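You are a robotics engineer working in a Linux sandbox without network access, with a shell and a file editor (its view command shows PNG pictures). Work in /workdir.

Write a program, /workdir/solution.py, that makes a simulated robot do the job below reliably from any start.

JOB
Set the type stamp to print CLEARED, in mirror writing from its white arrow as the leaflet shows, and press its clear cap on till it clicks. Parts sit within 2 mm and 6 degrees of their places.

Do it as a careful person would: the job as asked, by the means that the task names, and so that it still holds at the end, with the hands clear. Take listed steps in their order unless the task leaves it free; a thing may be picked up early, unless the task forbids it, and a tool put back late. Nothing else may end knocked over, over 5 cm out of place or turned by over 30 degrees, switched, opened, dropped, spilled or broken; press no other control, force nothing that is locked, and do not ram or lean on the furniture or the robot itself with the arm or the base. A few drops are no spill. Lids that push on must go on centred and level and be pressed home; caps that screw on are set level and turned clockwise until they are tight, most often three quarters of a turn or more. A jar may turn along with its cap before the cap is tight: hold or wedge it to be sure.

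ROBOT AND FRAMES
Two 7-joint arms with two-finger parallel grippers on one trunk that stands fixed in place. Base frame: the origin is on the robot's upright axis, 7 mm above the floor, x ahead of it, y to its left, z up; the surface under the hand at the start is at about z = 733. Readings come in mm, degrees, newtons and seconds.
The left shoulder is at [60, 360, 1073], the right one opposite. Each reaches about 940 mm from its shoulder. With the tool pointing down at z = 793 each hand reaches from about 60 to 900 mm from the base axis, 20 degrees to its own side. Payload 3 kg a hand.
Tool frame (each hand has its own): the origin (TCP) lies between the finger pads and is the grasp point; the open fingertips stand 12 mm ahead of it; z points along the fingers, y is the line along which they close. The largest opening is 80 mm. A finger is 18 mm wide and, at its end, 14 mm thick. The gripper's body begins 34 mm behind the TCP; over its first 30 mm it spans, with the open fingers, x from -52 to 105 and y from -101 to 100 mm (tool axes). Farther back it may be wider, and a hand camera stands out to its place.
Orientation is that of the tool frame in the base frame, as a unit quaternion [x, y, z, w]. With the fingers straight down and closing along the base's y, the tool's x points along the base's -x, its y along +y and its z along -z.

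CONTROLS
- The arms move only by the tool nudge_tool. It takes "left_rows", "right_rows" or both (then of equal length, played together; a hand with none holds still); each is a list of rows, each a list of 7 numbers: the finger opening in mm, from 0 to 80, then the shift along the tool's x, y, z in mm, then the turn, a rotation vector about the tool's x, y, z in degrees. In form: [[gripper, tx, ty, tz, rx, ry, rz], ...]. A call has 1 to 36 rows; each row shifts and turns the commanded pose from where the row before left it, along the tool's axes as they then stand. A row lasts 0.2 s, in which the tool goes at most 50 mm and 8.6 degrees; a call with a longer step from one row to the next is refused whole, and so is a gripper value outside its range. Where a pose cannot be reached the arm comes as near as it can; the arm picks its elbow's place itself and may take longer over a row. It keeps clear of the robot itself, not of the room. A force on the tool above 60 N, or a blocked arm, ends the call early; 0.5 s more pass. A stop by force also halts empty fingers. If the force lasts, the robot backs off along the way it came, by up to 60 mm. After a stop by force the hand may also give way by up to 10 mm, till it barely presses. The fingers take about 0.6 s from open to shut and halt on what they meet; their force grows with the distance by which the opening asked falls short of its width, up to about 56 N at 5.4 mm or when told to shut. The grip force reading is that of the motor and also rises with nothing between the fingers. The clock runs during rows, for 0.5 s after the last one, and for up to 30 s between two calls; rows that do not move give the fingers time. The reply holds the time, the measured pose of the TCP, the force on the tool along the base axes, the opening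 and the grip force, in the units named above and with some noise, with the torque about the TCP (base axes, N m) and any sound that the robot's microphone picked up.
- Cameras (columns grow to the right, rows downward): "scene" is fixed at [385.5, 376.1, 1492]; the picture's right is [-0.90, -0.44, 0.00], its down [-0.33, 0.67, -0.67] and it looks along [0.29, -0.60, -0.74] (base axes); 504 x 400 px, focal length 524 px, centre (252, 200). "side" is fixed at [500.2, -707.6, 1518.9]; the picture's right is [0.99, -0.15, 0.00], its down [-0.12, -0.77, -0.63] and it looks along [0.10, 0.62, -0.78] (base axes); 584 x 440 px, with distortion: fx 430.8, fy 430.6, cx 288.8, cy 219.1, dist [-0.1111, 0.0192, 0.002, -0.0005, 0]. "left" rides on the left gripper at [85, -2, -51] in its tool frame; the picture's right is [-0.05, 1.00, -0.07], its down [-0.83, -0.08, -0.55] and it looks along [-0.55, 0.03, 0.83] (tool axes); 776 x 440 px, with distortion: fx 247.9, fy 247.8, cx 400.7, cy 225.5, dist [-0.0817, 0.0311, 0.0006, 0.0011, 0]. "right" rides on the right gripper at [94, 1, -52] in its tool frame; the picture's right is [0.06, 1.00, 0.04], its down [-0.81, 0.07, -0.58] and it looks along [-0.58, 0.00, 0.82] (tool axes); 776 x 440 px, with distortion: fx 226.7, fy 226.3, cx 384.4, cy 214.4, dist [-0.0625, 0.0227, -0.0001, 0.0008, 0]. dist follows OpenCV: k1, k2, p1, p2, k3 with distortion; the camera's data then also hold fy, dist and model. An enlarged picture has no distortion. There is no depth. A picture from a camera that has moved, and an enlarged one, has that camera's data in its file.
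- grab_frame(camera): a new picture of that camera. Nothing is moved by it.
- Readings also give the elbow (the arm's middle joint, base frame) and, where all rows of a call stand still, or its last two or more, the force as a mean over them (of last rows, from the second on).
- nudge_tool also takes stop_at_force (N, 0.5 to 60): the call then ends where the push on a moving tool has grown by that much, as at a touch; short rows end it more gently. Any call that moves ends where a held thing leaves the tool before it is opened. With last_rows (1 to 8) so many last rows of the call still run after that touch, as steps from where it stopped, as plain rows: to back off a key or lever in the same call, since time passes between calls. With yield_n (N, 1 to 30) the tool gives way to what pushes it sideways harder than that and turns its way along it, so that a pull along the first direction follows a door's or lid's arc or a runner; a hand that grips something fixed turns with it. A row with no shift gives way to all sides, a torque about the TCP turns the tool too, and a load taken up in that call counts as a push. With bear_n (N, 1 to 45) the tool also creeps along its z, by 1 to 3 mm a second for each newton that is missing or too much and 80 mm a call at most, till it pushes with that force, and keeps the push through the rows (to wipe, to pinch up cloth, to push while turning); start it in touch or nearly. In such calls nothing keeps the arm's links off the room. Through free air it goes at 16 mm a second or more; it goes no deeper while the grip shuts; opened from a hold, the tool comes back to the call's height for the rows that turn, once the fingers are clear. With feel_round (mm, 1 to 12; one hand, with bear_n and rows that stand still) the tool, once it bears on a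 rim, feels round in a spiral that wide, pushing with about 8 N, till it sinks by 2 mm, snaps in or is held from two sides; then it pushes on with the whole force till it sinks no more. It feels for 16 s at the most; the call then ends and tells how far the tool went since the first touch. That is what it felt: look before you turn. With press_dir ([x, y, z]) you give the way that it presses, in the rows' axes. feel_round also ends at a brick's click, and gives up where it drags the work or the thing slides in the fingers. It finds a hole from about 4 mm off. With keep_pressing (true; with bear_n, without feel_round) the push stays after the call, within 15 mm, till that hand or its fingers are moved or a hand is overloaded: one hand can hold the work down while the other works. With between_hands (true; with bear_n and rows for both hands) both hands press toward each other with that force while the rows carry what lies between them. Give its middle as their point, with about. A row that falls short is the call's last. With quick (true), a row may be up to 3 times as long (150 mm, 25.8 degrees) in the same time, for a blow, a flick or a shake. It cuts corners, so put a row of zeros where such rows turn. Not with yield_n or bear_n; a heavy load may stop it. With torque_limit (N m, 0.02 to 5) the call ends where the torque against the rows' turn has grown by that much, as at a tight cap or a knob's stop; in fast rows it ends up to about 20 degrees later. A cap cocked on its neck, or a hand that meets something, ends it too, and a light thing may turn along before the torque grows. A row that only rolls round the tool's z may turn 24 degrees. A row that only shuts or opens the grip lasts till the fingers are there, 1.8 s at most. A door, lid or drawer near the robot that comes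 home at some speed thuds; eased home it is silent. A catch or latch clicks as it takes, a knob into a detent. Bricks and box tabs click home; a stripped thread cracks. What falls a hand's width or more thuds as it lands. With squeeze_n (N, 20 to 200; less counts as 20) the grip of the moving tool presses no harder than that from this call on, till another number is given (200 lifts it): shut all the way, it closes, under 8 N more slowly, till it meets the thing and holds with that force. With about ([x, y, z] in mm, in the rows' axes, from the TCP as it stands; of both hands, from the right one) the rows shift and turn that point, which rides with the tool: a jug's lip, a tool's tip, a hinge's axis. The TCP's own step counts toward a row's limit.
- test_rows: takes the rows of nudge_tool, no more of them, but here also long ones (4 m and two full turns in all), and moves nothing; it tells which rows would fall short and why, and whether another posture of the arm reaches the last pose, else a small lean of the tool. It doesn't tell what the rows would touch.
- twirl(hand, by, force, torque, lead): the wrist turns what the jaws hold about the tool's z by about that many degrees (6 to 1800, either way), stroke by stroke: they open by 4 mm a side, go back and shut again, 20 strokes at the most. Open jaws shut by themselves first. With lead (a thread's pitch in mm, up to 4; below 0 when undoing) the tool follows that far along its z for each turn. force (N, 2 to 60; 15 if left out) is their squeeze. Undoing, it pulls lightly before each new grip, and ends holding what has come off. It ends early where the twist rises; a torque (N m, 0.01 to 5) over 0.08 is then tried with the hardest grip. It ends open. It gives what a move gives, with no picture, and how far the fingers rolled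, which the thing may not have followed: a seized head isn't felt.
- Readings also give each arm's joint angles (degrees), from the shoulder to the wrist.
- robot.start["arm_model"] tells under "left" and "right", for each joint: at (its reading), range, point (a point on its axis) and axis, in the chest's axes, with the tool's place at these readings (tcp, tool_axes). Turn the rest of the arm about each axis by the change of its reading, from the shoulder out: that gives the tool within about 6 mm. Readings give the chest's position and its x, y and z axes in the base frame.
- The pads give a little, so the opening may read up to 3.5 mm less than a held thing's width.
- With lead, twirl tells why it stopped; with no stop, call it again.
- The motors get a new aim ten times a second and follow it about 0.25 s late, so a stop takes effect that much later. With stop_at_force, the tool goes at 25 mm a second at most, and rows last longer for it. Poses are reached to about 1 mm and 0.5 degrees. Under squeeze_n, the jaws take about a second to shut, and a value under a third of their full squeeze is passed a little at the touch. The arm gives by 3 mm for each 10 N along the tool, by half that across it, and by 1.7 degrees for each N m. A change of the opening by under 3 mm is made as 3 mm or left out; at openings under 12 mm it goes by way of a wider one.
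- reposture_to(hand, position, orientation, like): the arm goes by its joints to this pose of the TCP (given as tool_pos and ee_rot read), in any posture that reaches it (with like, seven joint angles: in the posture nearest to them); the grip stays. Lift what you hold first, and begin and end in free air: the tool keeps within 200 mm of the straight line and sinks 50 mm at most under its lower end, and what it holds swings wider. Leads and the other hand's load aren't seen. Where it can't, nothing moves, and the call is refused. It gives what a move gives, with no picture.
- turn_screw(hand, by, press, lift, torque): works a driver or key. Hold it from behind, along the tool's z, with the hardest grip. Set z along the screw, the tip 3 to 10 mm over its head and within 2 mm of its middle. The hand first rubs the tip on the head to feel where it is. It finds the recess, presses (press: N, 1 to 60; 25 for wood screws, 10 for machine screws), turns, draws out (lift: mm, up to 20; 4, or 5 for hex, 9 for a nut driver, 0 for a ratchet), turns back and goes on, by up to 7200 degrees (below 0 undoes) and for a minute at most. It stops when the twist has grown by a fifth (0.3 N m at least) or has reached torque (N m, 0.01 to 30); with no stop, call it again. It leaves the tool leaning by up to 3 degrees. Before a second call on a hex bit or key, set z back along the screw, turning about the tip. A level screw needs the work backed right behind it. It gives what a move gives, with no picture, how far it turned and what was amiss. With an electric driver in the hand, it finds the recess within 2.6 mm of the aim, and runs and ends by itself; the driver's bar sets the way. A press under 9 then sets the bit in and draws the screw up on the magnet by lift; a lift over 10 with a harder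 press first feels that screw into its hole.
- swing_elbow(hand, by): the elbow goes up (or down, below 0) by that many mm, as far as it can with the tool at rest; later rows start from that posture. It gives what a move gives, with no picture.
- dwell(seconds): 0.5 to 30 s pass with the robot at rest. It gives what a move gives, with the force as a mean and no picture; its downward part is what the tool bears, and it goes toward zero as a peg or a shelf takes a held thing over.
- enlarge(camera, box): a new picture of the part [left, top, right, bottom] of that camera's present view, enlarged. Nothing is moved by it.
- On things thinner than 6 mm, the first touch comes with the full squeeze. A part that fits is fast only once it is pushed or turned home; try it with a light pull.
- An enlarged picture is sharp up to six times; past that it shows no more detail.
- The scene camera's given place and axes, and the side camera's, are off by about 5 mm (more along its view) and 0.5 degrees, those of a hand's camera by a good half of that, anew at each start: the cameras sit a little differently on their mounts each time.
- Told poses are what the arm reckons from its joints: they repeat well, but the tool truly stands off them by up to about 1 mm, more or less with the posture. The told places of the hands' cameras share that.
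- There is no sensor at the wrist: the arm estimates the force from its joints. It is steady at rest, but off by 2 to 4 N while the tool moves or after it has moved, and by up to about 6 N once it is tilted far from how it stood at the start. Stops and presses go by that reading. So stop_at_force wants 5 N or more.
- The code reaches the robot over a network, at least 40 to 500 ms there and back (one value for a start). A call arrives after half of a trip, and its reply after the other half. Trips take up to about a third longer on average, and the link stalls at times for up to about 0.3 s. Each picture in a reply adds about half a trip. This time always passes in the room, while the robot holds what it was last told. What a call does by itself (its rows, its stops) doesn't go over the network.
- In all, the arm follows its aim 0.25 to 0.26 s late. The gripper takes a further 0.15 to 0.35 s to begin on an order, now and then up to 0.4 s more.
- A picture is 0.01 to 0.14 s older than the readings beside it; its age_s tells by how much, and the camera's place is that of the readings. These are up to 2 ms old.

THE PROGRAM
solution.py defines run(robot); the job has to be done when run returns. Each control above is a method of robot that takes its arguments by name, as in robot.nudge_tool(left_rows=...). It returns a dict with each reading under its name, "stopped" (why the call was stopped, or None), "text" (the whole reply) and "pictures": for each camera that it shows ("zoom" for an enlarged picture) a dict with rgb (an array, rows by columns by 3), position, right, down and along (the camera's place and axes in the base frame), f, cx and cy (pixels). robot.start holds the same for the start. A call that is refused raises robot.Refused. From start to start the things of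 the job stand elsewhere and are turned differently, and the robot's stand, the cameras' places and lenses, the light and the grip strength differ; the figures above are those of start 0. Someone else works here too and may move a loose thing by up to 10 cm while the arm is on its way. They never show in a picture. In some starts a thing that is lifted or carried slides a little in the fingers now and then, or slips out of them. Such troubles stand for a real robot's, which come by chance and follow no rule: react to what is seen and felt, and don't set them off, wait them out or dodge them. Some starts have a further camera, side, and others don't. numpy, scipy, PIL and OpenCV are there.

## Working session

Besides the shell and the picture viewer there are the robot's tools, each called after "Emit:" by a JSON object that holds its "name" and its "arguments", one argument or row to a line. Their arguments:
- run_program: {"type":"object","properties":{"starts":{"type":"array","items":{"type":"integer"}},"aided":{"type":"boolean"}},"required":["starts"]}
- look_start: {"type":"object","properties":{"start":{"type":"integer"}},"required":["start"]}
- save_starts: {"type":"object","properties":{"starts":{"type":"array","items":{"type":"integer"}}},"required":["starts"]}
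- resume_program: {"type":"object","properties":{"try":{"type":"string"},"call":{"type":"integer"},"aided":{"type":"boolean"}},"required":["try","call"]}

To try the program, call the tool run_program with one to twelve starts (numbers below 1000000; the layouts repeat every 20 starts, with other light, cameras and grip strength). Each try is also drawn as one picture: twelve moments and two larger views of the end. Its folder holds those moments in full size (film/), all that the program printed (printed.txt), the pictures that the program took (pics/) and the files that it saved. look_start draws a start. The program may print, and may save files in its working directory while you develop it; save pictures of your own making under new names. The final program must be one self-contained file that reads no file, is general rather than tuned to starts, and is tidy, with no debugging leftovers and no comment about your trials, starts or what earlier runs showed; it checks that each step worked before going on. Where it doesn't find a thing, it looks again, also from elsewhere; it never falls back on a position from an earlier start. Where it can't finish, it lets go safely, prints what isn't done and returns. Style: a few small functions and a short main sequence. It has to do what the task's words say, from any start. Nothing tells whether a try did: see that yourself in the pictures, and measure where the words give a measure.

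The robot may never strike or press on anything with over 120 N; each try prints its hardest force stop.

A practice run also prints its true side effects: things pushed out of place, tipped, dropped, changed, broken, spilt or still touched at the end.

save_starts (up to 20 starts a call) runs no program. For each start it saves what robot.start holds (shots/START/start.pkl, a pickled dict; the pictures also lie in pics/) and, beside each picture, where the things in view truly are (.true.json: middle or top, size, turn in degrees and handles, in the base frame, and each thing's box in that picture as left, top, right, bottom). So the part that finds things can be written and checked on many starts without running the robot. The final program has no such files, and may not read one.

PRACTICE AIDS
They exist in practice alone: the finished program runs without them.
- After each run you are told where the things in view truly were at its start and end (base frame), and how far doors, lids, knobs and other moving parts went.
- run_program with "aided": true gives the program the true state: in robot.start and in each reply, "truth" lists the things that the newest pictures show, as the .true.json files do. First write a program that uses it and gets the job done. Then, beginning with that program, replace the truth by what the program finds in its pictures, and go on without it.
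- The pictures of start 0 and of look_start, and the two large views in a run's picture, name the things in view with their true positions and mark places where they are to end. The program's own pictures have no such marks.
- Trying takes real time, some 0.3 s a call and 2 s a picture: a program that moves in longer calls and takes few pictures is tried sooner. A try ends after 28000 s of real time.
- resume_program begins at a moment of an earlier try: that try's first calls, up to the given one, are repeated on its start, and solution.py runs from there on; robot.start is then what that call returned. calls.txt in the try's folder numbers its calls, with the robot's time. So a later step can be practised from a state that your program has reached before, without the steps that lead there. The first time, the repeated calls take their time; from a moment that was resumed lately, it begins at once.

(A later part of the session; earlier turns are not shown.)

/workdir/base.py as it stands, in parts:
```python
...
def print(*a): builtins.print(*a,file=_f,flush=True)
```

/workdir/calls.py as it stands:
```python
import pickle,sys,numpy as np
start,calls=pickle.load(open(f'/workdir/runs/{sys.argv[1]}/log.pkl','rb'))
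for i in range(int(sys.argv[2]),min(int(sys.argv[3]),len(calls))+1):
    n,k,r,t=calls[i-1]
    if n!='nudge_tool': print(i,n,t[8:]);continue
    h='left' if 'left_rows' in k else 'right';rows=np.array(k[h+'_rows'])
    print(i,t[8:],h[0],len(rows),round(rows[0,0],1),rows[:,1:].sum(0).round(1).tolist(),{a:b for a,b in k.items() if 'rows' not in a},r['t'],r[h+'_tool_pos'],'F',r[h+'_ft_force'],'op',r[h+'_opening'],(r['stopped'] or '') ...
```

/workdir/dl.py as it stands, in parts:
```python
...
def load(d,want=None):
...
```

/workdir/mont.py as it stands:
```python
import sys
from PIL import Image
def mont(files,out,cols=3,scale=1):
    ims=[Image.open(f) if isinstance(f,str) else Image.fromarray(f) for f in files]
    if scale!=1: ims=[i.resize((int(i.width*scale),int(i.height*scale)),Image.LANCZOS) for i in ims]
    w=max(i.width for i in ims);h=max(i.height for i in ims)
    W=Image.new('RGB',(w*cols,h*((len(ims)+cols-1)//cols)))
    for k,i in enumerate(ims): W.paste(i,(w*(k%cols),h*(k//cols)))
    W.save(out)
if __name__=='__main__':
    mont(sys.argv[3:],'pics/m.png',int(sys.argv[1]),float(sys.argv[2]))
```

```bash
cd /workdir && cat src/g_plan.py src/h_moves.py dev.py; cat lo.sh
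```

```text
# ---------------------------------------------------------------- choosing grips

FINGER, GAP = (18, 14), 2.2


def grip_width(part, grip):
    return abs(grip[1, :3]) @ part.size


def finger_room(part, grip, others):
    """How far the open fingers stay from the other parts; a grip is a part's pose in the tool's frame."""
    middle = grip_width(part, grip) / 2 + GAP + FINGER[1] / 2
    tips = np.concatenate([apply(part.pose @ inv(grip) @ shift(y=y), grid(*FINGER, 1.0)) for y in (-middle, middle)])
    gaps = [norm(np.maximum(abs(apply(inv(other.pose), tips)[..., :2]) - other.size[:2] / 2, 0), axis=-1).min()
            for other in others if other.pose[2, 3] > tips[..., 2].min() - 12]
    return min(gaps + [4.0])


def squared(grip):
    """A grip once the closing fingers have turned the part's faces to their pads."""
    face = grip[:3, abs(grip[1, :3]).argmax()]
    grip = turn(*np.degrees(np.cross(face, [0, np.sign(face[1]), 0]))) @ grip
    return shift(y=-grip[1, 3]) @ grip


def lean(grip):
    return np.degrees(np.arccos(min(1, abs(grip[:3, :3]).max(1).min())))


def grip_at(part, yaw, offset, leaning):
    height = -3 if part.name == "cap" else max(1, 17 - part.size[2])
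    return inv(turn(z=yaw) @ shift(offset, 0, height) @ DOWN @ turn(*leaning))


def seating_grips(part):
    """Grips across the holder. On a block, the fingers keep a little to the side of the empty sockets."""
    aside = 0 if part.name == "cap" else 1.5
    return [grip_at(part, yaw, way * aside * (2.3 if tilt else 1), (0, tilt, 0))
            for yaw, way in ((180, 1), (0, -1)) for tilt in (0, -10, 10)]


def carrying_grips(part):
    leans = [(0, tilt, 0) for tilt in (0, -12, 12, -22)] + [(-8, 0, 0), (8, 0, 0)]
    twists = [(0, tilt, twist) for tilt in (0, -12) for twist in (-15, 15, -27, 27)]
    if part.name == "cap":
        choices = (0, 180), (0, -12, 12, -25, 25), leans
    else:
        choices = (0, 90, 180, 270), (0, -3, 3, -6, 6, -9, 9), leans + twists
    return [grip_at(part, *choice) for choice in product(*choices)]


def ways_to_seat(bench, part):
    """The ways to take a part straight to the next seat, as (cost, arm, grip, seat), the best first."""
    ways, others = [], bench.neighbours(part)
    for arm, grip, yaw in product(bench.arms, seating_grips(part), (0, 180) if part.name == "cap" else (0,)):
        seat = bench.seat(bench.filled) @ turn(z=yaw)
        tools = part.pose @ inv(grip), bench.holder @ seat @ inv(grip)
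        if all(bench.allows(arm, tool) for tool in tools) and (room := finger_room(part, grip, others)) > 1.5:
            strain = max(0, *(arm.stretch(tool) - REACH + 40 for tool in tools)) / 10
            ways.append((strain + lean(grip) + grip[0, 0] + (arm is not bench.arm) - room, arm, grip, seat))
    return sorted(ways, key=lambda way: way[0])


def ways_to_stand(bench, block):
    """The ways to raise a block that lies in the open so far that it drops onto its foot."""
    grip = grip_at(block, 0, 8, (0, -22, 0))
    tool = block.pose @ inv(grip)
    rest = block.pose @ shift(30) @ turn(y=-72)
    rest[2, 3] += bench.table - around(rest, *block.size)[:, 2].min()
    in_the_open = abs(block.face[2, 2]) < 0.2 and (inv(bench.beside_holder(0, 0)) @ block.pose)[0, 3] < -150
    return [(0, arm, grip, rest) for arm in bench.arms if in_the_open and abs(arm.wrist(tool)[0]) < 40
            and bench.allows(arm, tool) and bench.allows(arm, rest @ inv(grip))]


def ways_on(bench, part):
    return ways_to_stand(bench, part) if part.fallen else ways_to_seat(bench, part)


def free_spots(bench):
    """Places in front of the kit, those first where the table is seen to be bare."""
    front = bench.beside_holder(-190, 0)
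    view = bench.hover(front, 200, ahead=10).look(around(front, 260, 460))
    spots = [bench.beside_holder(-ahead, left) for ahead in (170, 220) for left in (0, 70, -70, 140, -140)]

    def clutter(spot):
        plan = np.log(view.sample(view.rgb, apply(spot, grid(130, 130, 2.0))) + 10)
        return abs(blur(plan, 1) - blur(plan, 3)).max()
    log('   clutter', np.array([clutter(spot) for spot in spots]))  #DEV
    return sorted((spot for spot in spots if all(distance(spot, part.pose) > 70 for part in bench.loose)),
                  key=lambda spot: max(clutter(spot), 0.08))


def way_round(bench, part):
    """An arm, a grip and a place on the table from which the part can then be seated or stood up."""
    def cost(grip, room):
        askew = 1 - abs((grip @ part.face)[1, :3]).max() if part.fallen else 0
        return (grip[0, 3] / part.size[0] * 3.5) ** 2 + lean(grip) / 3 + 50 * askew - abs(grip[1, 1 - bench.setbacks % 2]) - room

    def handy(rest):
        return all(ways_on(bench, replace(part, pose=rest @ turn(z=error))) for error in (-15, 0, 15))

    rooms = [(grip, finger_room(part, grip, bench.neighbours(part))) for grip in carrying_grips(part)]
    holds = [(arm, grip) for grip, room in sorted(rooms, key=lambda entry: cost(*entry)) for arm in bench.arms
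             if room > 0.3 and bench.allows(arm, part.pose @ inv(grip))]
    for choice, spot in product((holds[:12], holds[12:]), free_spots(bench)):
        rests = [level(place(spot) + UP * part.size[2], yaw_of(part.pose) + swing)
                 for swing in sorted(range(-180, 180, 20), key=abs)]
        for (arm, grip), rest in product(choice, filter(handy, rests)):
            if bench.allows(arm, rest @ inv(squared(grip))):
                return arm, grip, rest
    raise Setback("neither hand can get at it")


# ---------------------------------------------------------------- handling parts

def match_part(bench, part, pose, views, slack, hiding=()):
    """Fits a part to pictures; the slack is along and about its level axes, or the tool's if it is held."""
    frame = level(place(pose), yaw_of(bench.arm.tool @ DOWN if bench.load else pose))
    face, sights = pose @ part.face if part.fallen else pose, []
    for view in views:
        boxes = [*hiding, *bench.obstacles(view)]
        sights += (cap_sights(view, face, bench.scale, boxes) if part.name == "cap"
                   else block_sights(view, part.name, face, bench.scale, boxes))
    sights = [(view, image, apply(inv(frame) @ face, edges)) for view, image, edges in sights]
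    moved, share = align(frame, sights, slack)
    return moved @ inv(frame) @ pose, share


def measure(bench, part, views):
    """Measures a part at rest. It takes two pictures to tell whether it is in a tray or on the table."""
    slack = [3, 3, 2, 0.3, 2, 3] if part.name == "cap" else [3, 3, 2 * len(views) - 2, 0, 0, 5]
    hiding = [(other.pose @ shift(z=-1), other.size) for other in bench.neighbours(part)]
    pose, _ = best_of(match_part(bench, part, views[0].slide(part.pose, part.pose[2, 3] - lower), views, slack, hiding)
                      for lower in (0, TRAY_FLOOR)[:len(views)])
    _, share = match_part(bench, part, pose, views[-1:], [0.5, 0.5, 0.5, 0, 0, 0.5], hiding)
    log('   measure', '%.2f' % share, place(inv(part.pose) @ pose), rotvec(inv(part.pose) @ pose), 'true', verr(part.name, pose))  #DEV
    if share < 0.55:
        raise Setback("it is no longer where it was seen")
    part.pose = pose


def read_again(bench, block, grip, view):
    """Makes sure of a block's letter, and that its neighbours leave room for the fingers."""
    seen = loose_blocks(bench, [view], block.pose[2, 3])
    same = [other for other in seen if other.name == block.name and distance(other.pose, block.pose) < 8
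            and abs(yaw_of(inv(other.pose) @ block.pose)) < 20]
    if not same:
        raise Setback("it is no longer where it was seen")
    block.pose = same[0].pose
    newcomers = [other for other in seen if all(distance(other.pose, known.pose) > 8 for known in bench.loose)]
    if finger_room(block, grip, newcomers) < 0.3:
        raise Setback("there is no room for the fingers")


def pick(bench, arm, part, grip):
    """Looks at a part from close by, and grips it."""
    bench.use(arm)
    if arm.swivel > 50:
        arm.park()
    arm.jaws = grip_width(part, grip) + (14 if part.name == "cap" else 2 * GAP)
    bench.travel_askew(arm, shift(z=60) @ part.pose @ inv(grip))
    wide = arm.look(around(part.pose, *part.size + (70, 70, 0)))
    if part.name != "cap" and not part.fallen:
        read_again(bench, part, grip, wide)
    measure(bench, part, [wide])
    bench.travel(arm, shift(z=60) @ part.pose @ inv(grip))
    arm.go(shift(z=24) @ part.pose @ inv(grip), stride=15)
    measure(bench, part, [wide, arm.look(around(part.pose, *part.size + (25, 25, 0)))])
    goal = part.pose @ inv(grip)
    arm.go(shift(z=21) @ goal)
    arm.line_up(goal)
    if arm.sink(goal[2, 3], stride=2):
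        arm.rise(1.5)
    if arm.tool[2, 3] > goal[2, 3] + 5:
        raise Setback("the fingers met something")
    arm.set_jaws(0, squeeze_n=SQUEEZE)
    held = inv(arm.tool) @ part.pose
    fitting = [grip for grip in (squared(held), held) if abs(arm.opening + 1 - grip_width(part, grip)) < 2.5]
    if not fitting:
        arm.set_jaws(max(arm.opening, grip_width(part, grip)) + 2 * GAP)
        raise Setback("the fingers did not get it")
    bench.load, bench.grip = part, fitting[0]
    bench.loose.remove(part)
    check_grip(bench, resting=True)


def check_grip(bench, resting=False):
    """Measures how the load sits in the fingers.

    One picture hardly tells a block's slide along the tool from one across it: in the air the
    slide is taken to be downward, while for a part that rests on something the height is known.
    """
    arm, part = bench.arm, bench.load
    if part.fallen:
        return
    view = arm.look(around(arm.tool @ bench.grip, *part.size + (16, 16, 6)))
    if part.name == "cap":
        slack = [3, 0.5, 0.2, 0.2, 1, 1] if resting else [3, 0.5, 2, 0.2, 3, 1]
        slides = [shift(), shift(5), shift(-5), shift(z=5), turn(y=6), turn(y=-6)]
    elif resting:
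        slack, slides = [3, 0.3, 0, 0.1, 0.1, 0.3], [shift(), shift(4), shift(-4)]
    else:
        slack, slides = [0, 0.3, 3, 0.1, 0.1, 0.3], [shift(), shift(z=3), shift(z=6), shift(z=-3)]
    for slide in slides:
        found, share = match_part(bench, part, arm.tool @ slide @ bench.grip, [view], slack)
        log('   grip', int(resting), '%.2f' % share, place(inv(arm.tool) @ found) - place(bench.grip), rotvec(inv(arm.tool) @ found @ inv(bench.grip)), 'true', verr(part.name, found))  #DEV
        if share > 0.6:
            bench.grip = inv(arm.tool) @ found
            return
    raise Setback("it does not sit well in the fingers")


def let_go(bench):
    bench.load = None
    bench.arm.set_jaws(bench.arm.opening + 7)
    bench.arm.rise(60)


def put_down(bench, rest):
    arm, part = bench.arm, bench.load
    bench.travel(arm, shift(z=60) @ rest @ inv(bench.grip))
    with suppress(Setback):
        check_grip(bench)
    bench.haunts = [rest]
    height = (rest @ inv(bench.grip))[2, 3]
    if not arm.sink(height + 10, stride=4):
        arm.sink(height - 6)
    let_go(bench)
    if not part.fallen:
        bench.loose.append(replace(part, pose=rest))


def lower_into(bench, seat):
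    """Lowers the load into its seat; where it meets the rim, it feels its way in with a light push."""
    arm, depth = bench.arm, DEPTH * bench.scale

    def above(height, along=0.0):
        return bench.holder @ shift(along, 0, height) @ seat @ inv(bench.grip)

    for along in (0, 0, 1.3, -1.3, 0):
        if not bench.allows(arm, above(0), leeway=5):
            raise Setback("the holder has moved")
        bench.travel_askew(arm, above(45))
        if not (askew := track_holder(bench)):
            find_holder(bench)
            continue
        bench.travel(arm, above(45))
        check_grip(bench)
        if arm.go(above(40, along), above(depth + 9, along), stride=3, stop_at_force=TOUCH) or not track_holder(bench, askew):
            continue
        arm.go(above(depth + 7, along))
        arm.line_up(above(depth, along))
        log('   lined', place(inv(bench.holder @ seat) @ arm.tool @ bench.grip))  #DEV
        arm.sink(above(-4)[2, 3])
        log('  lowered', along, place(inv(bench.holder @ seat) @ arm.tool @ bench.grip), rotvec(inv(bench.holder @ seat) @ arm.tool @ bench.grip), arm.reading[arm.name + '_ft_force'], 'call', len(PROXY.calls))  #DEV
        if above(0.4 * depth)[2, 3] < arm.tool[2, 3] < above(depth + 3)[2, 3]:
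            arm.bear(4, wiggle=1.4)
            arm.sink(above(-4)[2, 3])
            log('  felt', place(inv(bench.holder @ seat) @ arm.tool @ bench.grip)); EVENTS.append('f' + bench.load.name)  #DEV
        if arm.tool[2, 3] < above(0.4 * depth)[2, 3]:
            return
        EVENTS.append('rim ' + bench.load.name)  #DEV
    raise Setback("it does not go into its seat")


def seated_height(bench, part, seat):
    """How far above its seat a part is seen to stand."""
    if not track_holder(bench):
        find_holder(bench)
    pose = bench.holder @ seat
    view = bench.arm.look(around(pose, *part.size + (25, 25, 0)))
    hiding = [(bench.holder @ shift(z=(BLOCK[2] - DEPTH - WOOD_TOP) * bench.scale), HOLDER)]
    found, share = best_of(match_part(bench, part, shift(z=z) @ pose, [view], [0.1, 0.5, 3, 0, 0, 1], hiding)
                           for z in (0, 4, 8))
    log('  seated', part.name, '%.2f' % share, place(inv(pose) @ found), 'true', verr(part.name, pose))  #DEV
    if share < 0.6:
        raise Setback("it is not in its seat")
    return found[2, 3] - pose[2, 3]


def press(bench, seat, forces):
    """Presses on the middle of a seated part with the shut fingers, harder and harder until it clicks."""
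    arm = bench.arm
    top = bench.holder @ seat @ inv(shift(*-place(bench.grip)) @ bench.grip)
    arm.jaws = 0.0
    bench.travel(arm, shift(z=50) @ top)
    arm.sink(top[2, 3] + 32, stride=5)
    arm.line_up(top)
    arm.sink(top[2, 3] + 6)
    for force in forces:
        if force <= HARDEST_BEAR:
            arm.bear(force)
        else:
            arm.sink(top[2, 3] - 10, force=force)
        log('  press', force, place(inv(top) @ arm.tool), arm.reading[arm.name + '_ft_force'], arm.clicked)  #DEV
        if arm.clicked:
            break
    arm.rise(60)
    arm.set_jaws(50)


# ---------------------------------------------------------------- the job

def make_ready(bench, name):
    """A part and a way to the next seat; if need be, the part is first moved to the table or stood up."""
    def effort(part):
        return -99 if part.fallen else min([way[0] for way in ways_to_seat(bench, part)], default=99)

    for _ in range(6):
        part = min(locate(bench, name), key=effort)
        bench.haunts = [part.pose]
        ways = ways_on(bench, part)
        if ways and not part.fallen:
            return part, *ways[0][1:]
        arm, grip, rest = ways[0][1:] if ways else way_round(bench, part)
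        log(' relay', name, arm.name, 'lean %.0f' % lean(grip), place(rest), yaw_of(rest), 'call', len(PROXY.calls)); EVENTS.append(('stand ' if ways else 'fetch ' if part.fallen else 'relay ') + name)  #DEV
        pick(bench, arm, part, grip)
        put_down(bench, rest)
    raise Setback("neither hand can get at it")


def bring(bench, name):
    """Takes a part to the next seat and leaves it there."""
    part, arm, grip, seat = make_ready(bench, name)
    log(' direct', name, arm.name, '%.0f lean %.0f' % (grip[0, 0], lean(grip)), 'call', len(PROXY.calls))  #DEV
    pick(bench, arm, part, grip)
    arm.clicked = False
    lower_into(bench, seat)
    let_go(bench)
    return part, seat


def set_letter(bench):
    block, seat = bring(bench, WORD[bench.filled])
    if seated_height(bench, block, seat) > 1.2:
        press(bench, seat, [12])
        if seated_height(bench, block, seat) > 1.8:
            raise Setback("it does not go down into its socket")
    bench.filled += 1


def put_cap_on(bench):
    cap, seat = bring(bench, "cap")
    if seated_height(bench, cap, seat) > 5.5:
        raise Setback("it rests on the frame")
    return cap, seat


def press_cap_home(bench, cap, seat):
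    press(bench, seat, [52] if bench.setbacks else [15, 25, 35, 45])
    if seated_height(bench, cap, seat) > 3 or not bench.arm.clicked:
        raise Setback("it did not click")


def recover(bench):
    """Frees the hand after a setback and forgets what may have moved."""
    arm = bench.arm
    bench.haunts = [arm.tool] + [spot for spot in bench.haunts if distance(spot, arm.tool) > 40]
    bench.loose, bench.setbacks = [], bench.setbacks + 1
    arm.play([arm.aim] * 5)
    if bench.load and arm.opening > 8:
        try:
            spot = free_spots(bench)[0]
            put_down(bench, level(place(spot) + UP * bench.load.size[2], yaw_of(arm.tool @ bench.grip)))
        except Setback:
            arm.sink(bench.table + 15)
            let_go(bench)
    bench.load = None


def achieve(bench, step, *arguments):
    """Does a step, and starts it afresh after each setback, a few times at the most."""
    bench.haunts, bench.setbacks = [], 0
    while True:
        try:
            return step(bench, *arguments)
        except (Setback, bench.arm.robot.Refused):
            log('SETBACK', step.__name__, _sys.exc_info()[1], 'call', len(PROXY.calls)); EVENTS.append(f'{step.__name__} {bench.filled}: {_sys.exc_info()[1]} @{len(PROXY.calls)}')  #DEV
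            recover(bench)
            if bench.setbacks == 5:
                raise


def run(robot):
    bench = Bench(robot)
    try:
        for arm in bench.arms:
            achieve(bench, take_bearings, arm)
        for _ in WORD:
            achieve(bench, set_letter)
        cap, seat = achieve(bench, put_cap_on)
        achieve(bench, press_cap_home, cap, seat)
    except (Setback, robot.Refused) as trouble:
        undone = [f"letter {letter}" for letter in WORD[bench.filled:]] + ["the cap"]
        print(f"Not done: {', '.join(undone)}. Gave up at {undone[0]}: {trouble}.")
    bench.arm.park()

import pickle as _pk, builtins as _b, traceback as _tb, sys as _sys, time as _time
np.set_printoptions(precision=2,suppress=True,linewidth=200)
_f=open('out.txt','w')
def log(*a): _b.print(*a,file=_f,flush=True)
class Proxy:
    def __init__(s,r): s.r=r;s.start=r.start;s.Refused=r.Refused;s.calls=[];s.tag='';s.truth=r.start.get('truth')
    def __getattr__(s,n):
        def f(**k):
            r=getattr(s.r,n)(**k)
            st='>'.join(x.name for x in _tb.extract_stack()[:-1] if x.filename==f.__code__.co_filename)
            s.calls.append((n,k,r,s.tag or st))
            if 'truth' in r: s.truth=r['truth']
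            if r.get('stopped') and 'changed by as much' not in r['stopped'] and 'feel_round' not in k: log('  STOP',len(s.calls),st,r['stopped'])
            ex={a:b for a,b in r.items() if a not in s.start and not any(w in a for w in('allow','stopped','mean','times','went'))}
            if ex and n!='enlarge': log('  EXTRA',len(s.calls),ex)
            return r
        return f
    def dump(s):
        for n,k,r,t in s.calls:
            r['pictures']={c:{a:b for a,b in p.items() if a!='rgb'} for c,p in r.get('pictures',{}).items()}
        _pk.dump((s.start,s.calls),open('log.pkl','wb'))
EVENTS=[]
def _tp(t): return level([*t['centre'][:2],t['foot_top_z'][1]],t['yaw'])
def verr(name,pose):
    n='stamp cap' if name=='cap' else f'letter {name.lower()} block'
    T=[t for t in PROXY.truth or [] if t['name']==n]
    if not T: return ''
    t=min(T,key=lambda t:distance(_tp(t),pose));d=inv(pose)@_tp(t)
    return f"{place(d).round(1)} {yaw_of(d):.0f} t{t['tilt']}"
_run=run
def run(robot):
    global PROXY
    PROXY=Proxy(robot)
    if 'left' not in PROXY.start.get('pictures',{}):
        PROXY.start=dict(PROXY.start,pictures={c:robot.grab_frame(camera=c)['pictures'][c] for c in ('left','right')})
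        PROXY.start.setdefault('arm_model',{'left':{'point':[[60,360,0]]},'right':{'point':[[60,-360,0]]}})
    try: _run(PROXY)
    except Exception:
        log(_tb.format_exc());EVENTS.append('CRASH '+_tb.format_exc().splitlines()[-1])
    finally:
        PROXY.dump();print('; '.join(EVENTS))
#!/bin/bash
# compact insertion log
for r in "$@"; do echo "== $r"; grep -E "felt|direct|relay|lined|lowered|SETB|press|seated cap|STOP|EXTRA" runs/$r/out.txt | sed -E 's/ +/ /g; s/\[ /[/g; s/ \]/]/g' | awk '/lined/{l=$2" "$3; next} /lowered/{print "   a="$2, l"] ->", $3,$4,$5, $6,$7,$8, $NF; next} {print}' | cut -c1-110; done
```

```bash
cd /workdir && ls runs | grep 021; ./lo.sh 021_start76 021_start71 | cut -c1-130
```

```text
021_start60
021_start62
021_start64
021_start66
021_start67
021_start68
021_start69
021_start70
021_start71
021_start73
021_start76
021_start77
== 021_start76
 relay C left lean 0 [493.98 -8.37 758.74] -28.000000000000004 call 38
SETBACK set_letter the fingers met something call 48
 relay C left lean 0 [493.98 -8.37 758.74] -28.000000000000004 call 56
SETBACK set_letter the fingers met something call 69
 relay C left lean 0 [493.98 -8.37 758.74] -28.000000000000004 call 77
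 direct C left -1 lean 0 call 95
   a=0 [0.39 -0.03] -> [0.37 0.11 0.4] [0.12 0.29 0.06] 117
 direct L left -1 lean 0 call 121
   a=0 [0.43 -0.04] -> [-0.12 0.23 0.36] [0.06 0.47 0.23] 148
 direct E left -1 lean 0 call 152
   a=0 [0.32 -0.15] -> [0.16 0.32 0.56] [0.05 0.11 0.1] 174
 direct A left 1 lean 0 call 178
   a=0 [-0.23 -0.08] -> [0.12 0.41 0.39] [-0.27 0.06 0.12] 199
 direct R left -1 lean 0 call 203
   a=0 [-0.07 0.3] -> [-0.07 0.3 8.65] [0. -0. -0.07] 222
 felt [-0.46 0.45 0.25]
 relay E left lean 0 [494.12 -9.09 759.11] -148.00000000000003 call 230
 STOP 245 run>run>achieve>set_letter>bring>make_ready>put_down>travel>go>play stopped in row 22 (left hand): t
SETBACK set_letter the hand was stopped on its way call 245
 relay E right lean 0 [527.99 126.75 752.98] 173.23012768051004 call 269
 relay E left lean 22 [499.04 130.21 751.91] 172.44366153000988 call 301
 direct E right -1 lean 0 call 320
   a=0 [-0.06 0.07] -> [-0. 0.15 8.11] [-0.44 0.21 -0.13] 348
 felt [-0.33 0.39 -0.19]
 direct D left -1 lean 0 call 354
   a=0 [-1.2 -0.5] -> [-0.4 0.27 -0.01] [0.1 0.11 0.12] 378
 direct cap right -1 lean 10 call 390
   a=0 [0.7 -0.35] -> [-0.23 0.07 9.16] [0.11 0.1 0.09] 412
 felt [-0.71 0.28 7.27]
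   a=0 [-0.22 0.25] -> [-0.13 -0.32 8.9] [0.21 -0.13 0.01] 425
 felt [-0.63 -0.32 6.1]
   a=1.3 [1.54 -0.21] -> [2.34 -0.3 0.65] [0.16 0.22 -0.06] 436
 seated cap 0.89 [-0.07 -0.05 1.26] true [-0.5 0.4 1.7] 0 t0
 press 15 [1.33 0.06 -14.19] [-0.8, -2.9, 14.4] False
 EXTRA 447 {'heard': 'snap'}
 press 25 [1.17 0.36 -13.1] [-4.0, -4.4, 24.8] True
 seated cap 0.81 [-0.03 -0. 1.03] true [-0.3 0.3 0.9] 0 t0
== 021_start71
 relay C left lean 0 [445.93 29.41 758.35] -68.0 call 38
 direct C left -1 lean 0 call 54
   a=0 [0.06 -0.07] -> [0.11 -0.26 7.56] [0.31 0.03 -0.3] 73
 felt [-1.36 -0.56 -0.53]
 direct L left -1 lean 0 call 79
   a=0 [-0.11 0.11] -> [-0.79 0.33 -0.04] [-0.12 0.19 0.01] 101
 direct E left -1 lean 0 call 105
   a=0 [-0.5 -0.48] -> [-0.32 -0.02 -0.83] [0.16 -0.03 0.03] 132
 relay A left lean 0 [448.35 28.05 758.06] 156.0 call 138
 direct A left -1 lean 0 call 155
   a=0 [0.13 0.01] -> [-0.21 0.12 0.09] [-0.02 0.01 0.1] 173
 direct R left -1 lean 0 call 177
SETBACK set_letter it is no longer where it was seen call 182
 direct R left -1 lean 0 call 188
   a=0 [-0.03 0.8] -> [-0.82 -0.14 -0.4] [0.02 0.12 0.07] 212
 direct E left -1 lean 0 call 216
   a=0 [-0.25 0.04] -> [-0.58 0.46 8.19] [-0.05 0.35 -0.08] 238
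 felt [-0.69 0.13 8.19]
   a=0 [0.01 -0.01] -> [-0.7 0.62 8.14] [0.09 0.12 -0.06] 249
 felt [-0.83 0.06 8.07]
   a=1.3 [0.54 -0.47] -> [0.53 -0.05 7.5] [-0.11 -0.05 -0.03] 264
 felt [0.83 -0.39 -1.7]
 direct D left -1 lean 0 call 270
   a=0 [-0.15 -0.15] -> [-0.39 0.31 0.07] [-0.29 -0.04 0.09] 293
 direct cap right -1 lean 0 call 305
   a=0 [0.17 -0.11] -> [-0.03 0.25 3.77] [-0.11 0.02 -0.19] 325
 felt [-1.27 -0.41 2.16]
 seated cap 0.72 [-0.1 -0.02 1.95] true [-0.5 0.4 1.8] 1 t0
 press 15 [1.67 -0.98 -13.61] [-3.9, -1.8, 14.9] False
 press 25 [1.89 -1.75 -13.31] [-4.0, -3.0, 25.1] False
 EXTRA 337 {'heard': 'snap'}
 press 35 [2.13 -1.92 -12.2] [-6.0, -4.5, 34.8] True
 seated cap 0.78 [-0.14 -0.13 -0.12] true [0.9 0.3 1.] -0 t0
```

```bash
cd /workdir && for s in 64 67 68 69 71 77; do echo == $s; grep -B3 -A3 "no longer" runs/021_start$s/out.txt | sed -E 's/ +/ /g' | cut -c1-150; done
```

```text
== 64
 direct E left -1 lean 0 call 88
 measure 0.97 [ 0.21 0.23 -0. ] [0. 0. 1.82] true [-0. -0.5 0.3] -1 t0
 measure 0.24 [ 0.2 0.78 -0.98] [ 0. 0. -0.08] true [-55.5 16.5 1.2] 1 t0
SETBACK set_letter it is no longer where it was seen call 93
 search E find_blocks [664.8 216.8 794. ] DPREAEB
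 direct E left -1 lean 0 call 99
 measure 0.91 [0.18 0.27 0. ] [0. 0. 0.91] true [-0.3 0.4 -0.1] 0 t0
== 67
 holder 0.94 [ 0.08 -0.45 -0.17] -0.08
 seated C 1.00 [-0.01 -0.18 -0.15] true [ 0. -0.5 2. ] -0 t0
 direct L left -1 lean 0 call 67
SETBACK set_letter it is no longer where it was seen call 69
 search L find_blocks [565.4 230.9 825.7] DPLEEBAR
 direct L left -1 lean 0 call 75
 measure 1.00 [0.07 0.08 0. ] [0. 0. 1.41] true [ 0.3 -0.1 2.1] 1 t0
== 68
 direct A left -1 lean 0 call 115
 measure 0.92 [-0.13 0.11 0. ] [0. 0. 0.24] true [-0.2 0.1 1.5] -0 t0
 measure 0.33 [-0.13 -0.58 0.76] [ 0. 0. -0.44] true [-53.9 -1.4 0.7] 0 t0
SETBACK set_letter it is no longer where it was seen call 120
 search A find_blocks [656.4 150.3 791.4] PDBAER
 clutter [0.02 0.02 0.02 0.03 0.02 0.02 0.03 0.04 0.03 0.04]
 relay A left lean 0 [468.77 -14.44 761.79] -44.00000000000002 call 128
== 69
 direct E left -1 lean 0 call 86
 measure 0.95 [ 0.15 0.33 -0. ] [0. 0. 4.4] true [0.1 0.1 0. ] -0 t0
 measure 0.18 [ 0.37 2.09 -2.58] [ 0. 0. -0.45] true [-70.6 51.2 2.6] 2 t0
SETBACK set_letter it is no longer where it was seen call 91
 search E find_blocks [575.7 220.8 784.3] DPRABEE
 direct E left -1 lean 10 call 97
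 measure 1.00 [0.18 0.42 0. ] [0. 0. 2.03] true [ 0.6 -0.5 0. ] -0 t0
== 71
 direct R left -1 lean 0 call 177
 measure 0.91 [0.04 0.02 0. ] [0. 0. 1.72] true [-0.1 -0.1 0.6] -1 t0
 measure 0.13 [ 0.45 1.83 -2.26] [0. 0. 0.37] true [ 40.3 -48.8 2.9] -2 t0
SETBACK set_letter it is no longer where it was seen call 182
 search R find_blocks [595.1 209.4 787.5] RDPEB
 direct R left -1 lean 0 call 188
 measure 0.94 [0.05 0.03 0. ] [0. 0. 1.04] true [-0.4 -0. 1.1] -1 t0
== 77
 relay C left lean 8 [437.36 -62.28 772.18] -160.00000000000003 call 38
 measure 0.90 [-0.23 0. 0. ] [ 0. 0. -1.86] true [ 0.5 -0. 0.8] 1 t0
 measure 0.19 [-2.56 0.52 -2.83] [0. 0. 1.64] true [33.4 -2. 3.6] 0 t0
SETBACK set_letter it is no longer where it was seen call 43
 search C find_blocks [654.9 259.4 800.6] PCDLBRAEE
 direct C left -1 lean 0 call 49
 measure 0.93 [0.12 0.18 0. ] [ 0. 0. -0.55] true [0.6 0.3 0.8] 1 t0
```

```bash
cd /workdir && sed -n 1,30p runs/021_start76/out.txt | sed -E 's/ +/ /g' | cut -c1-150; python3 calls.py 021_start76 42 50 | cut -c1-260; python3 calls.py 021_start76 64 70 | cut -c1-260
```

```text
 search C find_blocks [704.89 134.86 732.94] BDPRACEEL
 clutter [0.03 0.03 0.04 0.03 0.04 0.03 0.03 0.03 0.03 0.04]
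 relay C left lean 0 [493.98 -8.37 758.74] -28.000000000000004 call 38
 measure 0.93 [0.12 0.18 0. ] [0. 0. 0.84] true [-0.7 0.1 0.2] 1 t0
 measure 1.00 [-0.06 -0.23 0.27] [0. 0. 0.37] true [-0.7 0.3 -0.1] 1 t0
SETBACK set_letter the fingers met something call 48
 search C find_blocks [774.6 116.8 774.9] DBCELRPEA
 clutter [0.03 0.03 0.03 0.03 0.04 0.03 0.03 0.03 0.03 0.04]
 relay C left lean 0 [493.98 -8.37 758.74] -28.000000000000004 call 56
 measure 0.93 [0.16 0.1 0. ] [0. 0. 0.81] true [-0.6 -0.3 0.2] 1 t0
 measure 1.00 [-0.1 -0.54 0.71] [0. 0. 0.24] true [-0.5 0.3 -0.5] 1 t0
SETBACK set_letter the fingers met something call 69
 search C find_blocks [771.8 118.6 774.6] BDECPRLAE
 clutter [0.03 0.03 0.03 0.03 0.03 0.03 0.04 0.03 0.04 0.03]
 relay C left lean 0 [493.98 -8.37 758.74] -28.000000000000004 call 77
 measure 0.91 [0.12 0.1 0. ] [0. 0. 0.84] true [-0.5 -0.2 0.2] 1 t0
 measure 1.00 [-0.14 -0.7 0.73] [0. 0. 0.27] true [-0.4 0.5 -0.6] 1 t0
 grip 1 0.92 [-0.1 -0.19 -0. ] [-0.01 -0. -0.07] true [-0.5 0.4 -0.6] -0 t0
 grip 0 0.92 [-0. -0.12 0.68] [ 0. -0.01 -0.06] true [ 0.2 0.5 -0.9] 0 t0
 direct C left -1 lean 0 call 95
 measure 0.91 [ 0.06 -0.33 0. ] [ 0. 0. -3.61] true [-0.1 0.1 1.2] -0 t0
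 measure 0.88 [0.02 0.25 0.54] [0. 0. 0.4] true [-0.2 -0.1 0.7] -1 t0
 grip 1 0.84 [-0.38 -0.32 -0. ] [-0.02 -0. 0.05] true [-0.5 -0.2 0.7] -1 t0
 holder 1.00 [-0.42 -0.12 0.33] -0.07
 grip 0 0.86 [ 0. -0.09 -0.43] [-0. -0.01 0. ] true [-0.4 0.1 -0.5] -0 t0
 holder 1.00 [ 0.17 -0.39 0.2 ] 0.10
 holder2 [-0.01 0.04 0.08] 0.02
 lined [ 0.39 -0.03 16.7 ]
 lowered 0 [0.37 0.11 0.4 ] [0.12 0.29 0.06] [0.2, -1.9, 1.0] call 117
 holder 0.94 [-0.03 0.05 -0.44] 0.02
42 achieve>set_letter>bring>make_ready>pick>go>play l 4 23.7 [0.0, -0.0, 36.0, 0.0, 0.0, 0.0] {} 71.1 [774.0, 117.2, 787.2] F [-0.6, 0.1, -0.1] op 24.4  []
43 enlarge achieve>set_letter>bring>make_ready>pick>look
44 achieve>set_letter>bring>make_ready>pick>go>play l 2 23.7 [0.1, -0.2, 2.7, -0.0, 0.0, -0.4] {} 72.2 [774.1, 117.4, 785.2] F [-1.1, 0.2, 0.0] op 24.4  []
45 achieve>set_letter>bring>make_ready>pick>line_up>play l 1 23.7 [-0.8, -0.2, 1.0, -0.0, -0.2, -0.1] {} 73.0 [774.2, 115.9, 784.0] F [-1.5, 0.0, 0.3] op 24.4  []
46 achieve>set_letter>bring>make_ready>pick>line_up>play l 1 23.7 [-0.1, 0.6, 1.0, -0.1, 0.2, 0.2] {} 73.8 [774.6, 116.7, 782.8] F [-1.3, 0.1, 0.6] op 24.4  []
47 achieve>set_letter>bring>make_ready>pick>sink>go>play l 11 23.7 [-0.0, -0.0, 18.7, -0.0, 0.0, -0.0] {'stop_at_force': 7.0} 76.0 [774.3, 117.0, 773.2] F [-0.3, -0.2, 1.4] op 24.4 row 8 (left hand): the force on the tool changed by as much as w []
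48 achieve>set_letter>bring>make_ready>pick>rise>go>play l 2 23.7 [-0.0, -0.0, -1.5, -0.0, 0.0, 0.0] {} 77.0 [774.6, 116.8, 774.9] F [0.1, -0.3, 1.3] op 24.4  []
49 achieve>recover>play l 5 23.7 [-0.0, 0.0, 0.0, -0.0, 0.0, 0.0] {} 78.6 [774.5, 116.8, 774.9] F [0.1, -0.4, 1.2] op 24.4  []
50 achieve>set_letter>bring>make_ready>locate>find_blocks>hover>travel>go>play l 8 23.7 [4.3, -0.3, -158.3, -0.2, 0.1, -26.6] {} 80.8 [771.0, 117.5, 933.9] F [0.4, -1.5, 0.0] op 24.4  []
64 achieve>set_letter>bring>make_ready>pick>line_up>play l 1 23.7 [0.5, 0.3, 1.0, 0.1, -0.2, 0.2] {} 95.4 [772.4, 118.5, 783.9] F [-1.1, 0.0, -0.6] op 24.4  []
65 achieve>set_letter>bring>make_ready>pick>line_up>play l 1 23.7 [0.1, -0.3, 1.0, -0.1, -0.0, -0.1] {} 96.2 [771.5, 118.3, 783.1] F [-0.5, -0.5, -0.5] op 24.4  []
66 achieve>set_letter>bring>make_ready>pick>line_up>play l 1 23.7 [-0.3, 0.1, 1.0, -0.0, 0.3, -0.1] {} 97.0 [771.6, 117.5, 782.0] F [-0.4, -0.3, -0.4] op 24.4  []
67 achieve>set_letter>bring>make_ready>pick>line_up>play l 1 23.7 [-0.0, 0.5, 1.0, 0.1, -0.0, 0.1] {} 97.8 [771.6, 118.8, 780.7] F [-0.6, -0.5, -0.5] op 24.4  []
68 achieve>set_letter>bring>make_ready>pick>sink>go>play l 10 23.7 [0.1, 0.0, 16.2, -0.0, 0.0, 0.0] {'stop_at_force': 7.0} 99.6 [772.1, 118.6, 773.7] F [-1.1, 0.1, 0.6] op 24.4 row 6 (left hand): the force on the tool changed by as much as w []
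69 achieve>set_letter>bring>make_ready>pick>rise>go>play l 2 23.7 [0.0, 0.0, -1.5, -0.0, 0.0, 0.0] {} 100.6 [771.8, 118.6, 774.6] F [-0.5, 0.1, 0.4] op 24.4  []
70 achieve>recover>play l 5 23.7 [0.0, 0.0, 0.0, -0.0, -0.0, 0.0] {} 102.2 [771.8, 118.5, 774.5] F [-0.7, 0.1, 0.2] op 24.4  []
```

```bash
cd /workdir && ls runs/021_start76/pics | head -60; cat calls.py; cat dl.py
```

```text
000_left.json
000_left.png
000_right.json
000_right.png
000_scene.json
000_scene.png
000_side.json
000_side.png
003_zoom.json
003_zoom.png
006_zoom.json
006_zoom.png
008_zoom.json
008_zoom.png
011_zoom.json
011_zoom.png
013_zoom.json
013_zoom.png
016_zoom.json
016_zoom.png
018_zoom.json
018_zoom.png
023_zoom.json
023_zoom.png
026_zoom.json
026_zoom.png
028_zoom.json
028_zoom.png
031_zoom.json
031_zoom.png
033_zoom.json
033_zoom.png
036_zoom.json
036_zoom.png
038_zoom.json
038_zoom.png
041_zoom.json
041_zoom.png
042_zoom.json
042_zoom.png
043_zoom.json
043_zoom.png
044_zoom.json
044_zoom.png
046_zoom.json
046_zoom.png
049_zoom.json
049_zoom.png
052_zoom.json
052_zoom.png
062_zoom.json
062_zoom.png
063_zoom.json
063_zoom.png
064_zoom.json
064_zoom.png
065_zoom.json
065_zoom.png
068_zoom.json
068_zoom.png
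import pickle,sys,numpy as np
start,calls=pickle.load(open(f'/workdir/runs/{sys.argv[1]}/log.pkl','rb'))
for i in range(int(sys.argv[2]),min(int(sys.argv[3]),len(calls))+1):
    n,k,r,t=calls[i-1]
    if n!='nudge_tool': print(i,n,t[8:]);continue
    h='left' if 'left_rows' in k else 'right';rows=np.array(k[h+'_rows'])
    print(i,t[8:],h[0],len(rows),round(rows[0,0],1),rows[:,1:].sum(0).round(1).tolist(),{a:b for a,b in k.items() if 'rows' not in a},r['t'],r[h+'_tool_pos'],'F',r[h+'_ft_force'],'op',r[h+'_opening'],(r['stopped'] or '')[11:75],[ (x['centre'],x['yaw'],x['tilt']) for x in r.get('truth',[]) if len(sys.argv)>4 and sys.argv[4] in x['name']])
import pickle,glob,os,json,numpy as np
from PIL import Image
from mont import mont
np.set_printoptions(precision=2,suppress=True,linewidth=200)
exec(''.join(open(f).read() for f in sorted(glob.glob('/workdir/src/*.py'))))
def toolof(r,n):
    p=shift(*r[n+'_tool_pos']);p[:3,:3]=Rotation.from_quat(r[n+'_ee_rot']).as_matrix();return p
def load(d,want=None):
    start,calls=pickle.load(open(f'/workdir/runs/{d}/log.pkl','rb'))
    files=sorted(glob.glob(f'/workdir/runs/{d}/pics/*zoom.png'),key=lambda f:int(os.path.basename(f).split('_')[0]));out=[];last=start;k=0
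    for i,(n,a,r,tag) in enumerate(calls):
        if n=='enlarge':
            if k<len(files) and (want is None or want(tag,i+1)):
                p=dict(r['pictures']['zoom']);p['rgb']=np.array(Image.open(files[k]).convert('RGB'))
                v=View(p,toolof(last,a['camera']),np.zeros(6));v.tag=tag;v.arm=a['camera'];v.truth=r.get('truth');v.opening=last[v.arm+'_opening'];v.n=i+1;v.file=files[k];out.append(v)
            k+=1
        elif 'left_tool_pos' in r: last=r
    return out
def tpose(t): return level([*t['centre'][:2],t['foot_top_z'][1]],t['yaw'])
def th(T,n): return [t for t in T if t['name']==n]
def truth0(s):
    T={}
    for f in glob.glob(f'/workdir/shots/{s%20}/pics/*.true.json'):
        for t in json.load(open(f))['things']: T[(t['name'],tuple(t['centre']))]=t
    return list(T.values())
def draw(v,segs=(),col=(0,255,0),im=None,text=None):
    im=np.ascontiguousarray(v.rgb.astype(np.uint8)) if im is None else im
    if len(segs):
        for a,b in np.clip(v.project(np.array(segs)),-3000,3000):
            cv2.line(im,tuple((a*16).astype(int)),tuple((b*16).astype(int)),col,1,cv2.LINE_AA,4)
    if text: cv2.putText(im,text,(5,25),0,.8,(0,0,255),2)
    return im
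```

```bash
cd /workdir && cat > t19.py <<'E'
from dl import *
vs=load('021_start76',lambda t,n:n in(43,62,63,82,83,84))
for v in vs: print(v.n,v.file)
for t in vs[0].truth:
    if 'block' in t['name'] or 'tray' in t['name']: print(t['name'],t['centre'],t['yaw'],t['foot_top_z'])
print(vs[0].tool)
Image.fromarray(np.vstack([v.rgb.astype(np.uint8) for v in vs[:3]])).save('pics/m.png')
E
python3 t19.py
```

```text
43 /workdir/runs/021_start76/pics/052_zoom.png
82 /workdir/runs/021_start76/pics/099_zoom.png
letter c block [769.0, 120.0, 750.0] -26.0 [738.0, 763.0]
letter l block [705.0, 236.0, 750.0] -48.0 [738.0, 763.0]
letter e block [680.0, 120.0, 750.0] -23.0 [738.0, 763.0]
letter a block [736.0, 156.0, 750.0] 116.0 [738.0, 763.0]
letter r block [735.0, 113.0, 750.0] -158.0 [738.0, 763.0]
letter e block [798.0, 189.0, 750.0] -147.0 [738.0, 763.0]
letter d block [671.0, 182.0, 750.0] -46.0 [738.0, 763.0]
letter b block [776.0, 153.0, 750.0] -109.0 [738.0, 763.0]
type tray [733.0, 165.0, 739.0] -106.0 [734.0, 744.0]
letter p block [745.0, 209.0, 750.0] -103.0 [738.0, 763.0]
cap tray [659.0, -306.0, 739.0] -104.0 [734.0, 745.0]
[[ -0.89   0.45  -0.   774.  ]
 [  0.45   0.89   0.   117.2 ]
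 [  0.    -0.    -1.   787.2 ]
 [  0.     0.     0.     1.  ]]
```

View /workdir/pics/m.png

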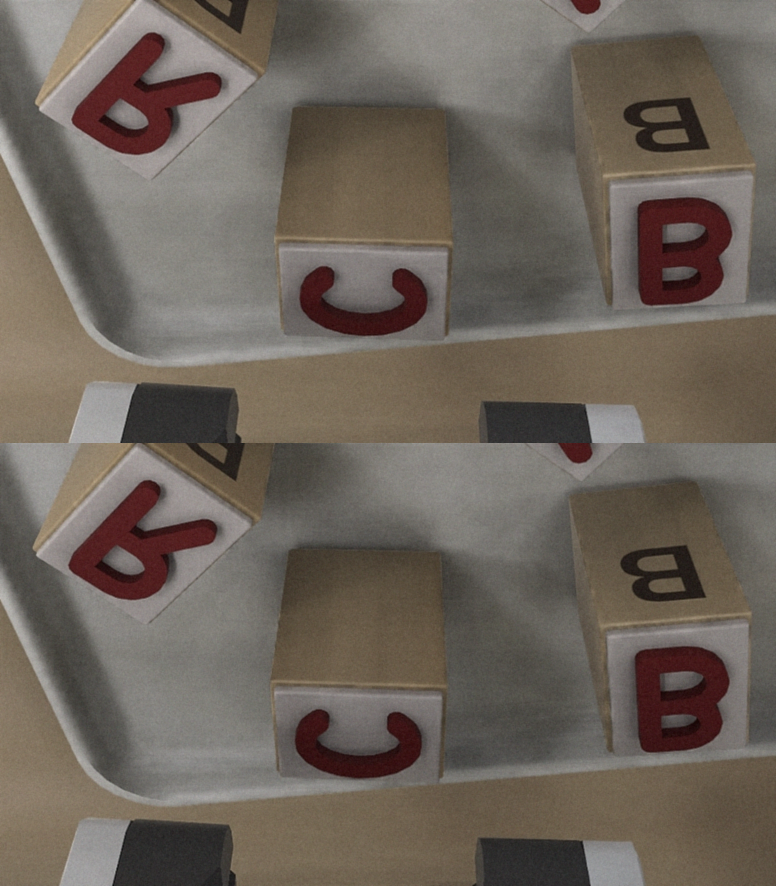

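```bash
cd /workdir && cat t14.py; cat t8.py; cat t18.py
```

```text
from dl import *
import sys
def log(*a): pass
class Fake: pass
def bench_of(run):
    V=load(run,lambda t,n:'take_bearings' in t);B=Bench.__new__(Bench);B.corr={};B.holder=None
    for arm in ('right','left'):
        W=[v for v in V if v.arm==arm][-7:]
        if B.holder is None: _,B.holder,B.scale=spot_ladder(W[0],[660,0,768],560)[0]
        B.corr[arm],B.holder,B.scale=calibrate(W[1],W[1].opening,W[2:],B.holder,B.scale)
        W[0].correct(B.corr[arm]);B.leaflet=spot_leaflet(W[0],[*place(B.holder)[:2],B.table])
    B.load=None;B.filled=0;B.loose=[]
    return B
def cached(run):
    f=f'/workdir/runs/{run}/bench.pkl'
    if not os.path.exists(f): pickle.dump(bench_of(run).__dict__,open(f,'wb'))
    B=Bench.__new__(Bench);B.__dict__=pickle.load(open(f,'rb'));B.arm=Fake();return B
if __name__=='__main__':
    run='017_start55';B=cached(run);B.filled=7;B.load=Part('cap',np.eye(4),CAP)
    V=load(run,lambda t,n:'track_holder' in t and n>250);ims=[]
    for v in [V[0],V[-5],V[-4],V[-3]]:
        v.correct(B.corr[v.arm]);B.arm.opening=v.opening
        p=level([607.5,-52,762],-103.8)
        p,s=match_holder(B,[v],p);S=holder_sights(B,v,p)
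        im=draw(v,np.concatenate([apply(p,e) for _,_,e in S]),text=f'{v.n} {s:.2f}');ims.append(im)
        print(v.n,s,[ (len(e),align(p,[(a,b,e)],[.01]*6,(0.7,))[1]) for a,b,e in S])
    mont(ims,'pics/m.png',2)
exec(open('/workdir/dl.py').read())
import types,time
def free_spots(b): return [b.beside_holder(-a,l) for a in (170,220) for l in (0,70,-70,140,-140)]
for s in range(20):
    T=truth0(s);b=Bench(types.SimpleNamespace(start=pickle.load(open(f'shots/{s}/start.pkl','rb'))))
    h=th(T,'stamp holder')[0];b.holder=tpose(h);b.scale=h['size'][0]/152;t=th(T,'type stamp leaflet')
    b.leaflet=level([*t[0]['centre'][:2],b.table],t[0]['yaw']+90)@shift(-96) if t else level([*h['centre'][:2],b.table],10)@shift(150)
    b.loose=[Part(t['name'][7].upper(),tpose(t),BLOCK*b.scale) for t in T if t['name'].startswith('letter')]+[Part('cap',tpose(th(T,'stamp cap')[0]),CAP*b.scale)]
    out=[];t0=time.time()
    for n in [*WORD,'cap']:
        p=min([p for p in b.loose if p.name==n],key=lambda p:min([w[0] for w in ways_to_seat(b,p)]+[99]));o=n+':'
        if not ways_to_seat(b,p):
            try: a,g,p.pose=way_round(b,p);o+=a.name[0]+('%.0f'%lean(g) if lean(g)>1 else '')+'>';b.arm=a
            except Setback: out.append(o+'FAIL');b.filled+=1;continue
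        _,a,g,_=ways_to_seat(b,p)[0];b.arm=a;out.append(o+a.name[0]+('B' if g[0,0]>0 else '')+('%.0f'%lean(g) if lean(g)>1 else ''));b.loose.remove(p);b.filled+=1
    print(s,' '.join(out),'%.1fs'%(time.time()-t0))
exec(open('/workdir/t8.py').read().split('for s in range(20)')[0])
for s,mk in ((10,lambda b:Part('L',level([649,154,767.5],8),BLOCK*b.scale)),(15,lambda b:boxed('R',level([738.15,-15.24,b.table+9.9],-35.3)@turn(y=90)@turn(z=90),b.scale)),(12,lambda b:boxed('L',level([650,250,758],17)@shift(12)@turn(y=90),b.scale)),(19,lambda b:boxed('L',level([759,-48,737],89)@shift(12)@turn(y=90),b.scale))):
    T=truth0(s);b=Bench(types.SimpleNamespace(start=pickle.load(open(f'shots/{s}/start.pkl','rb'))))
    h=th(T,'stamp holder')[0];b.holder=tpose(h);b.scale=h['size'][0]/152;t=th(T,'type stamp leaflet')
    b.leaflet=level([*t[0]['centre'][:2],b.table],t[0]['yaw']+90)@shift(-96) if t else pickle.load(open(f'runs/018_start{s}/bench.pkl','rb'))['leaflet']
    part=mk(b);b.loose=[Part(t['name'][7].upper(),tpose(t),BLOCK*b.scale) for t in T if t['name'].startswith('letter') and t['name'][7].upper() not in 'C'+part.name]+[part];t0=time.time()
    try: a,g,r=way_round(b,part);print(s,a.name,place(g),lean(g),finger_room(part,g,b.neighbours(part)),time.time()-t0)
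    except Setback: print(s,'FAIL(leaf %.0f, room %.1f)'%((inv(b.leaflet)@part.pose)[0,3],max(finger_room(part,g,b.neighbours(part)) for g in carrying_grips(part))))
```

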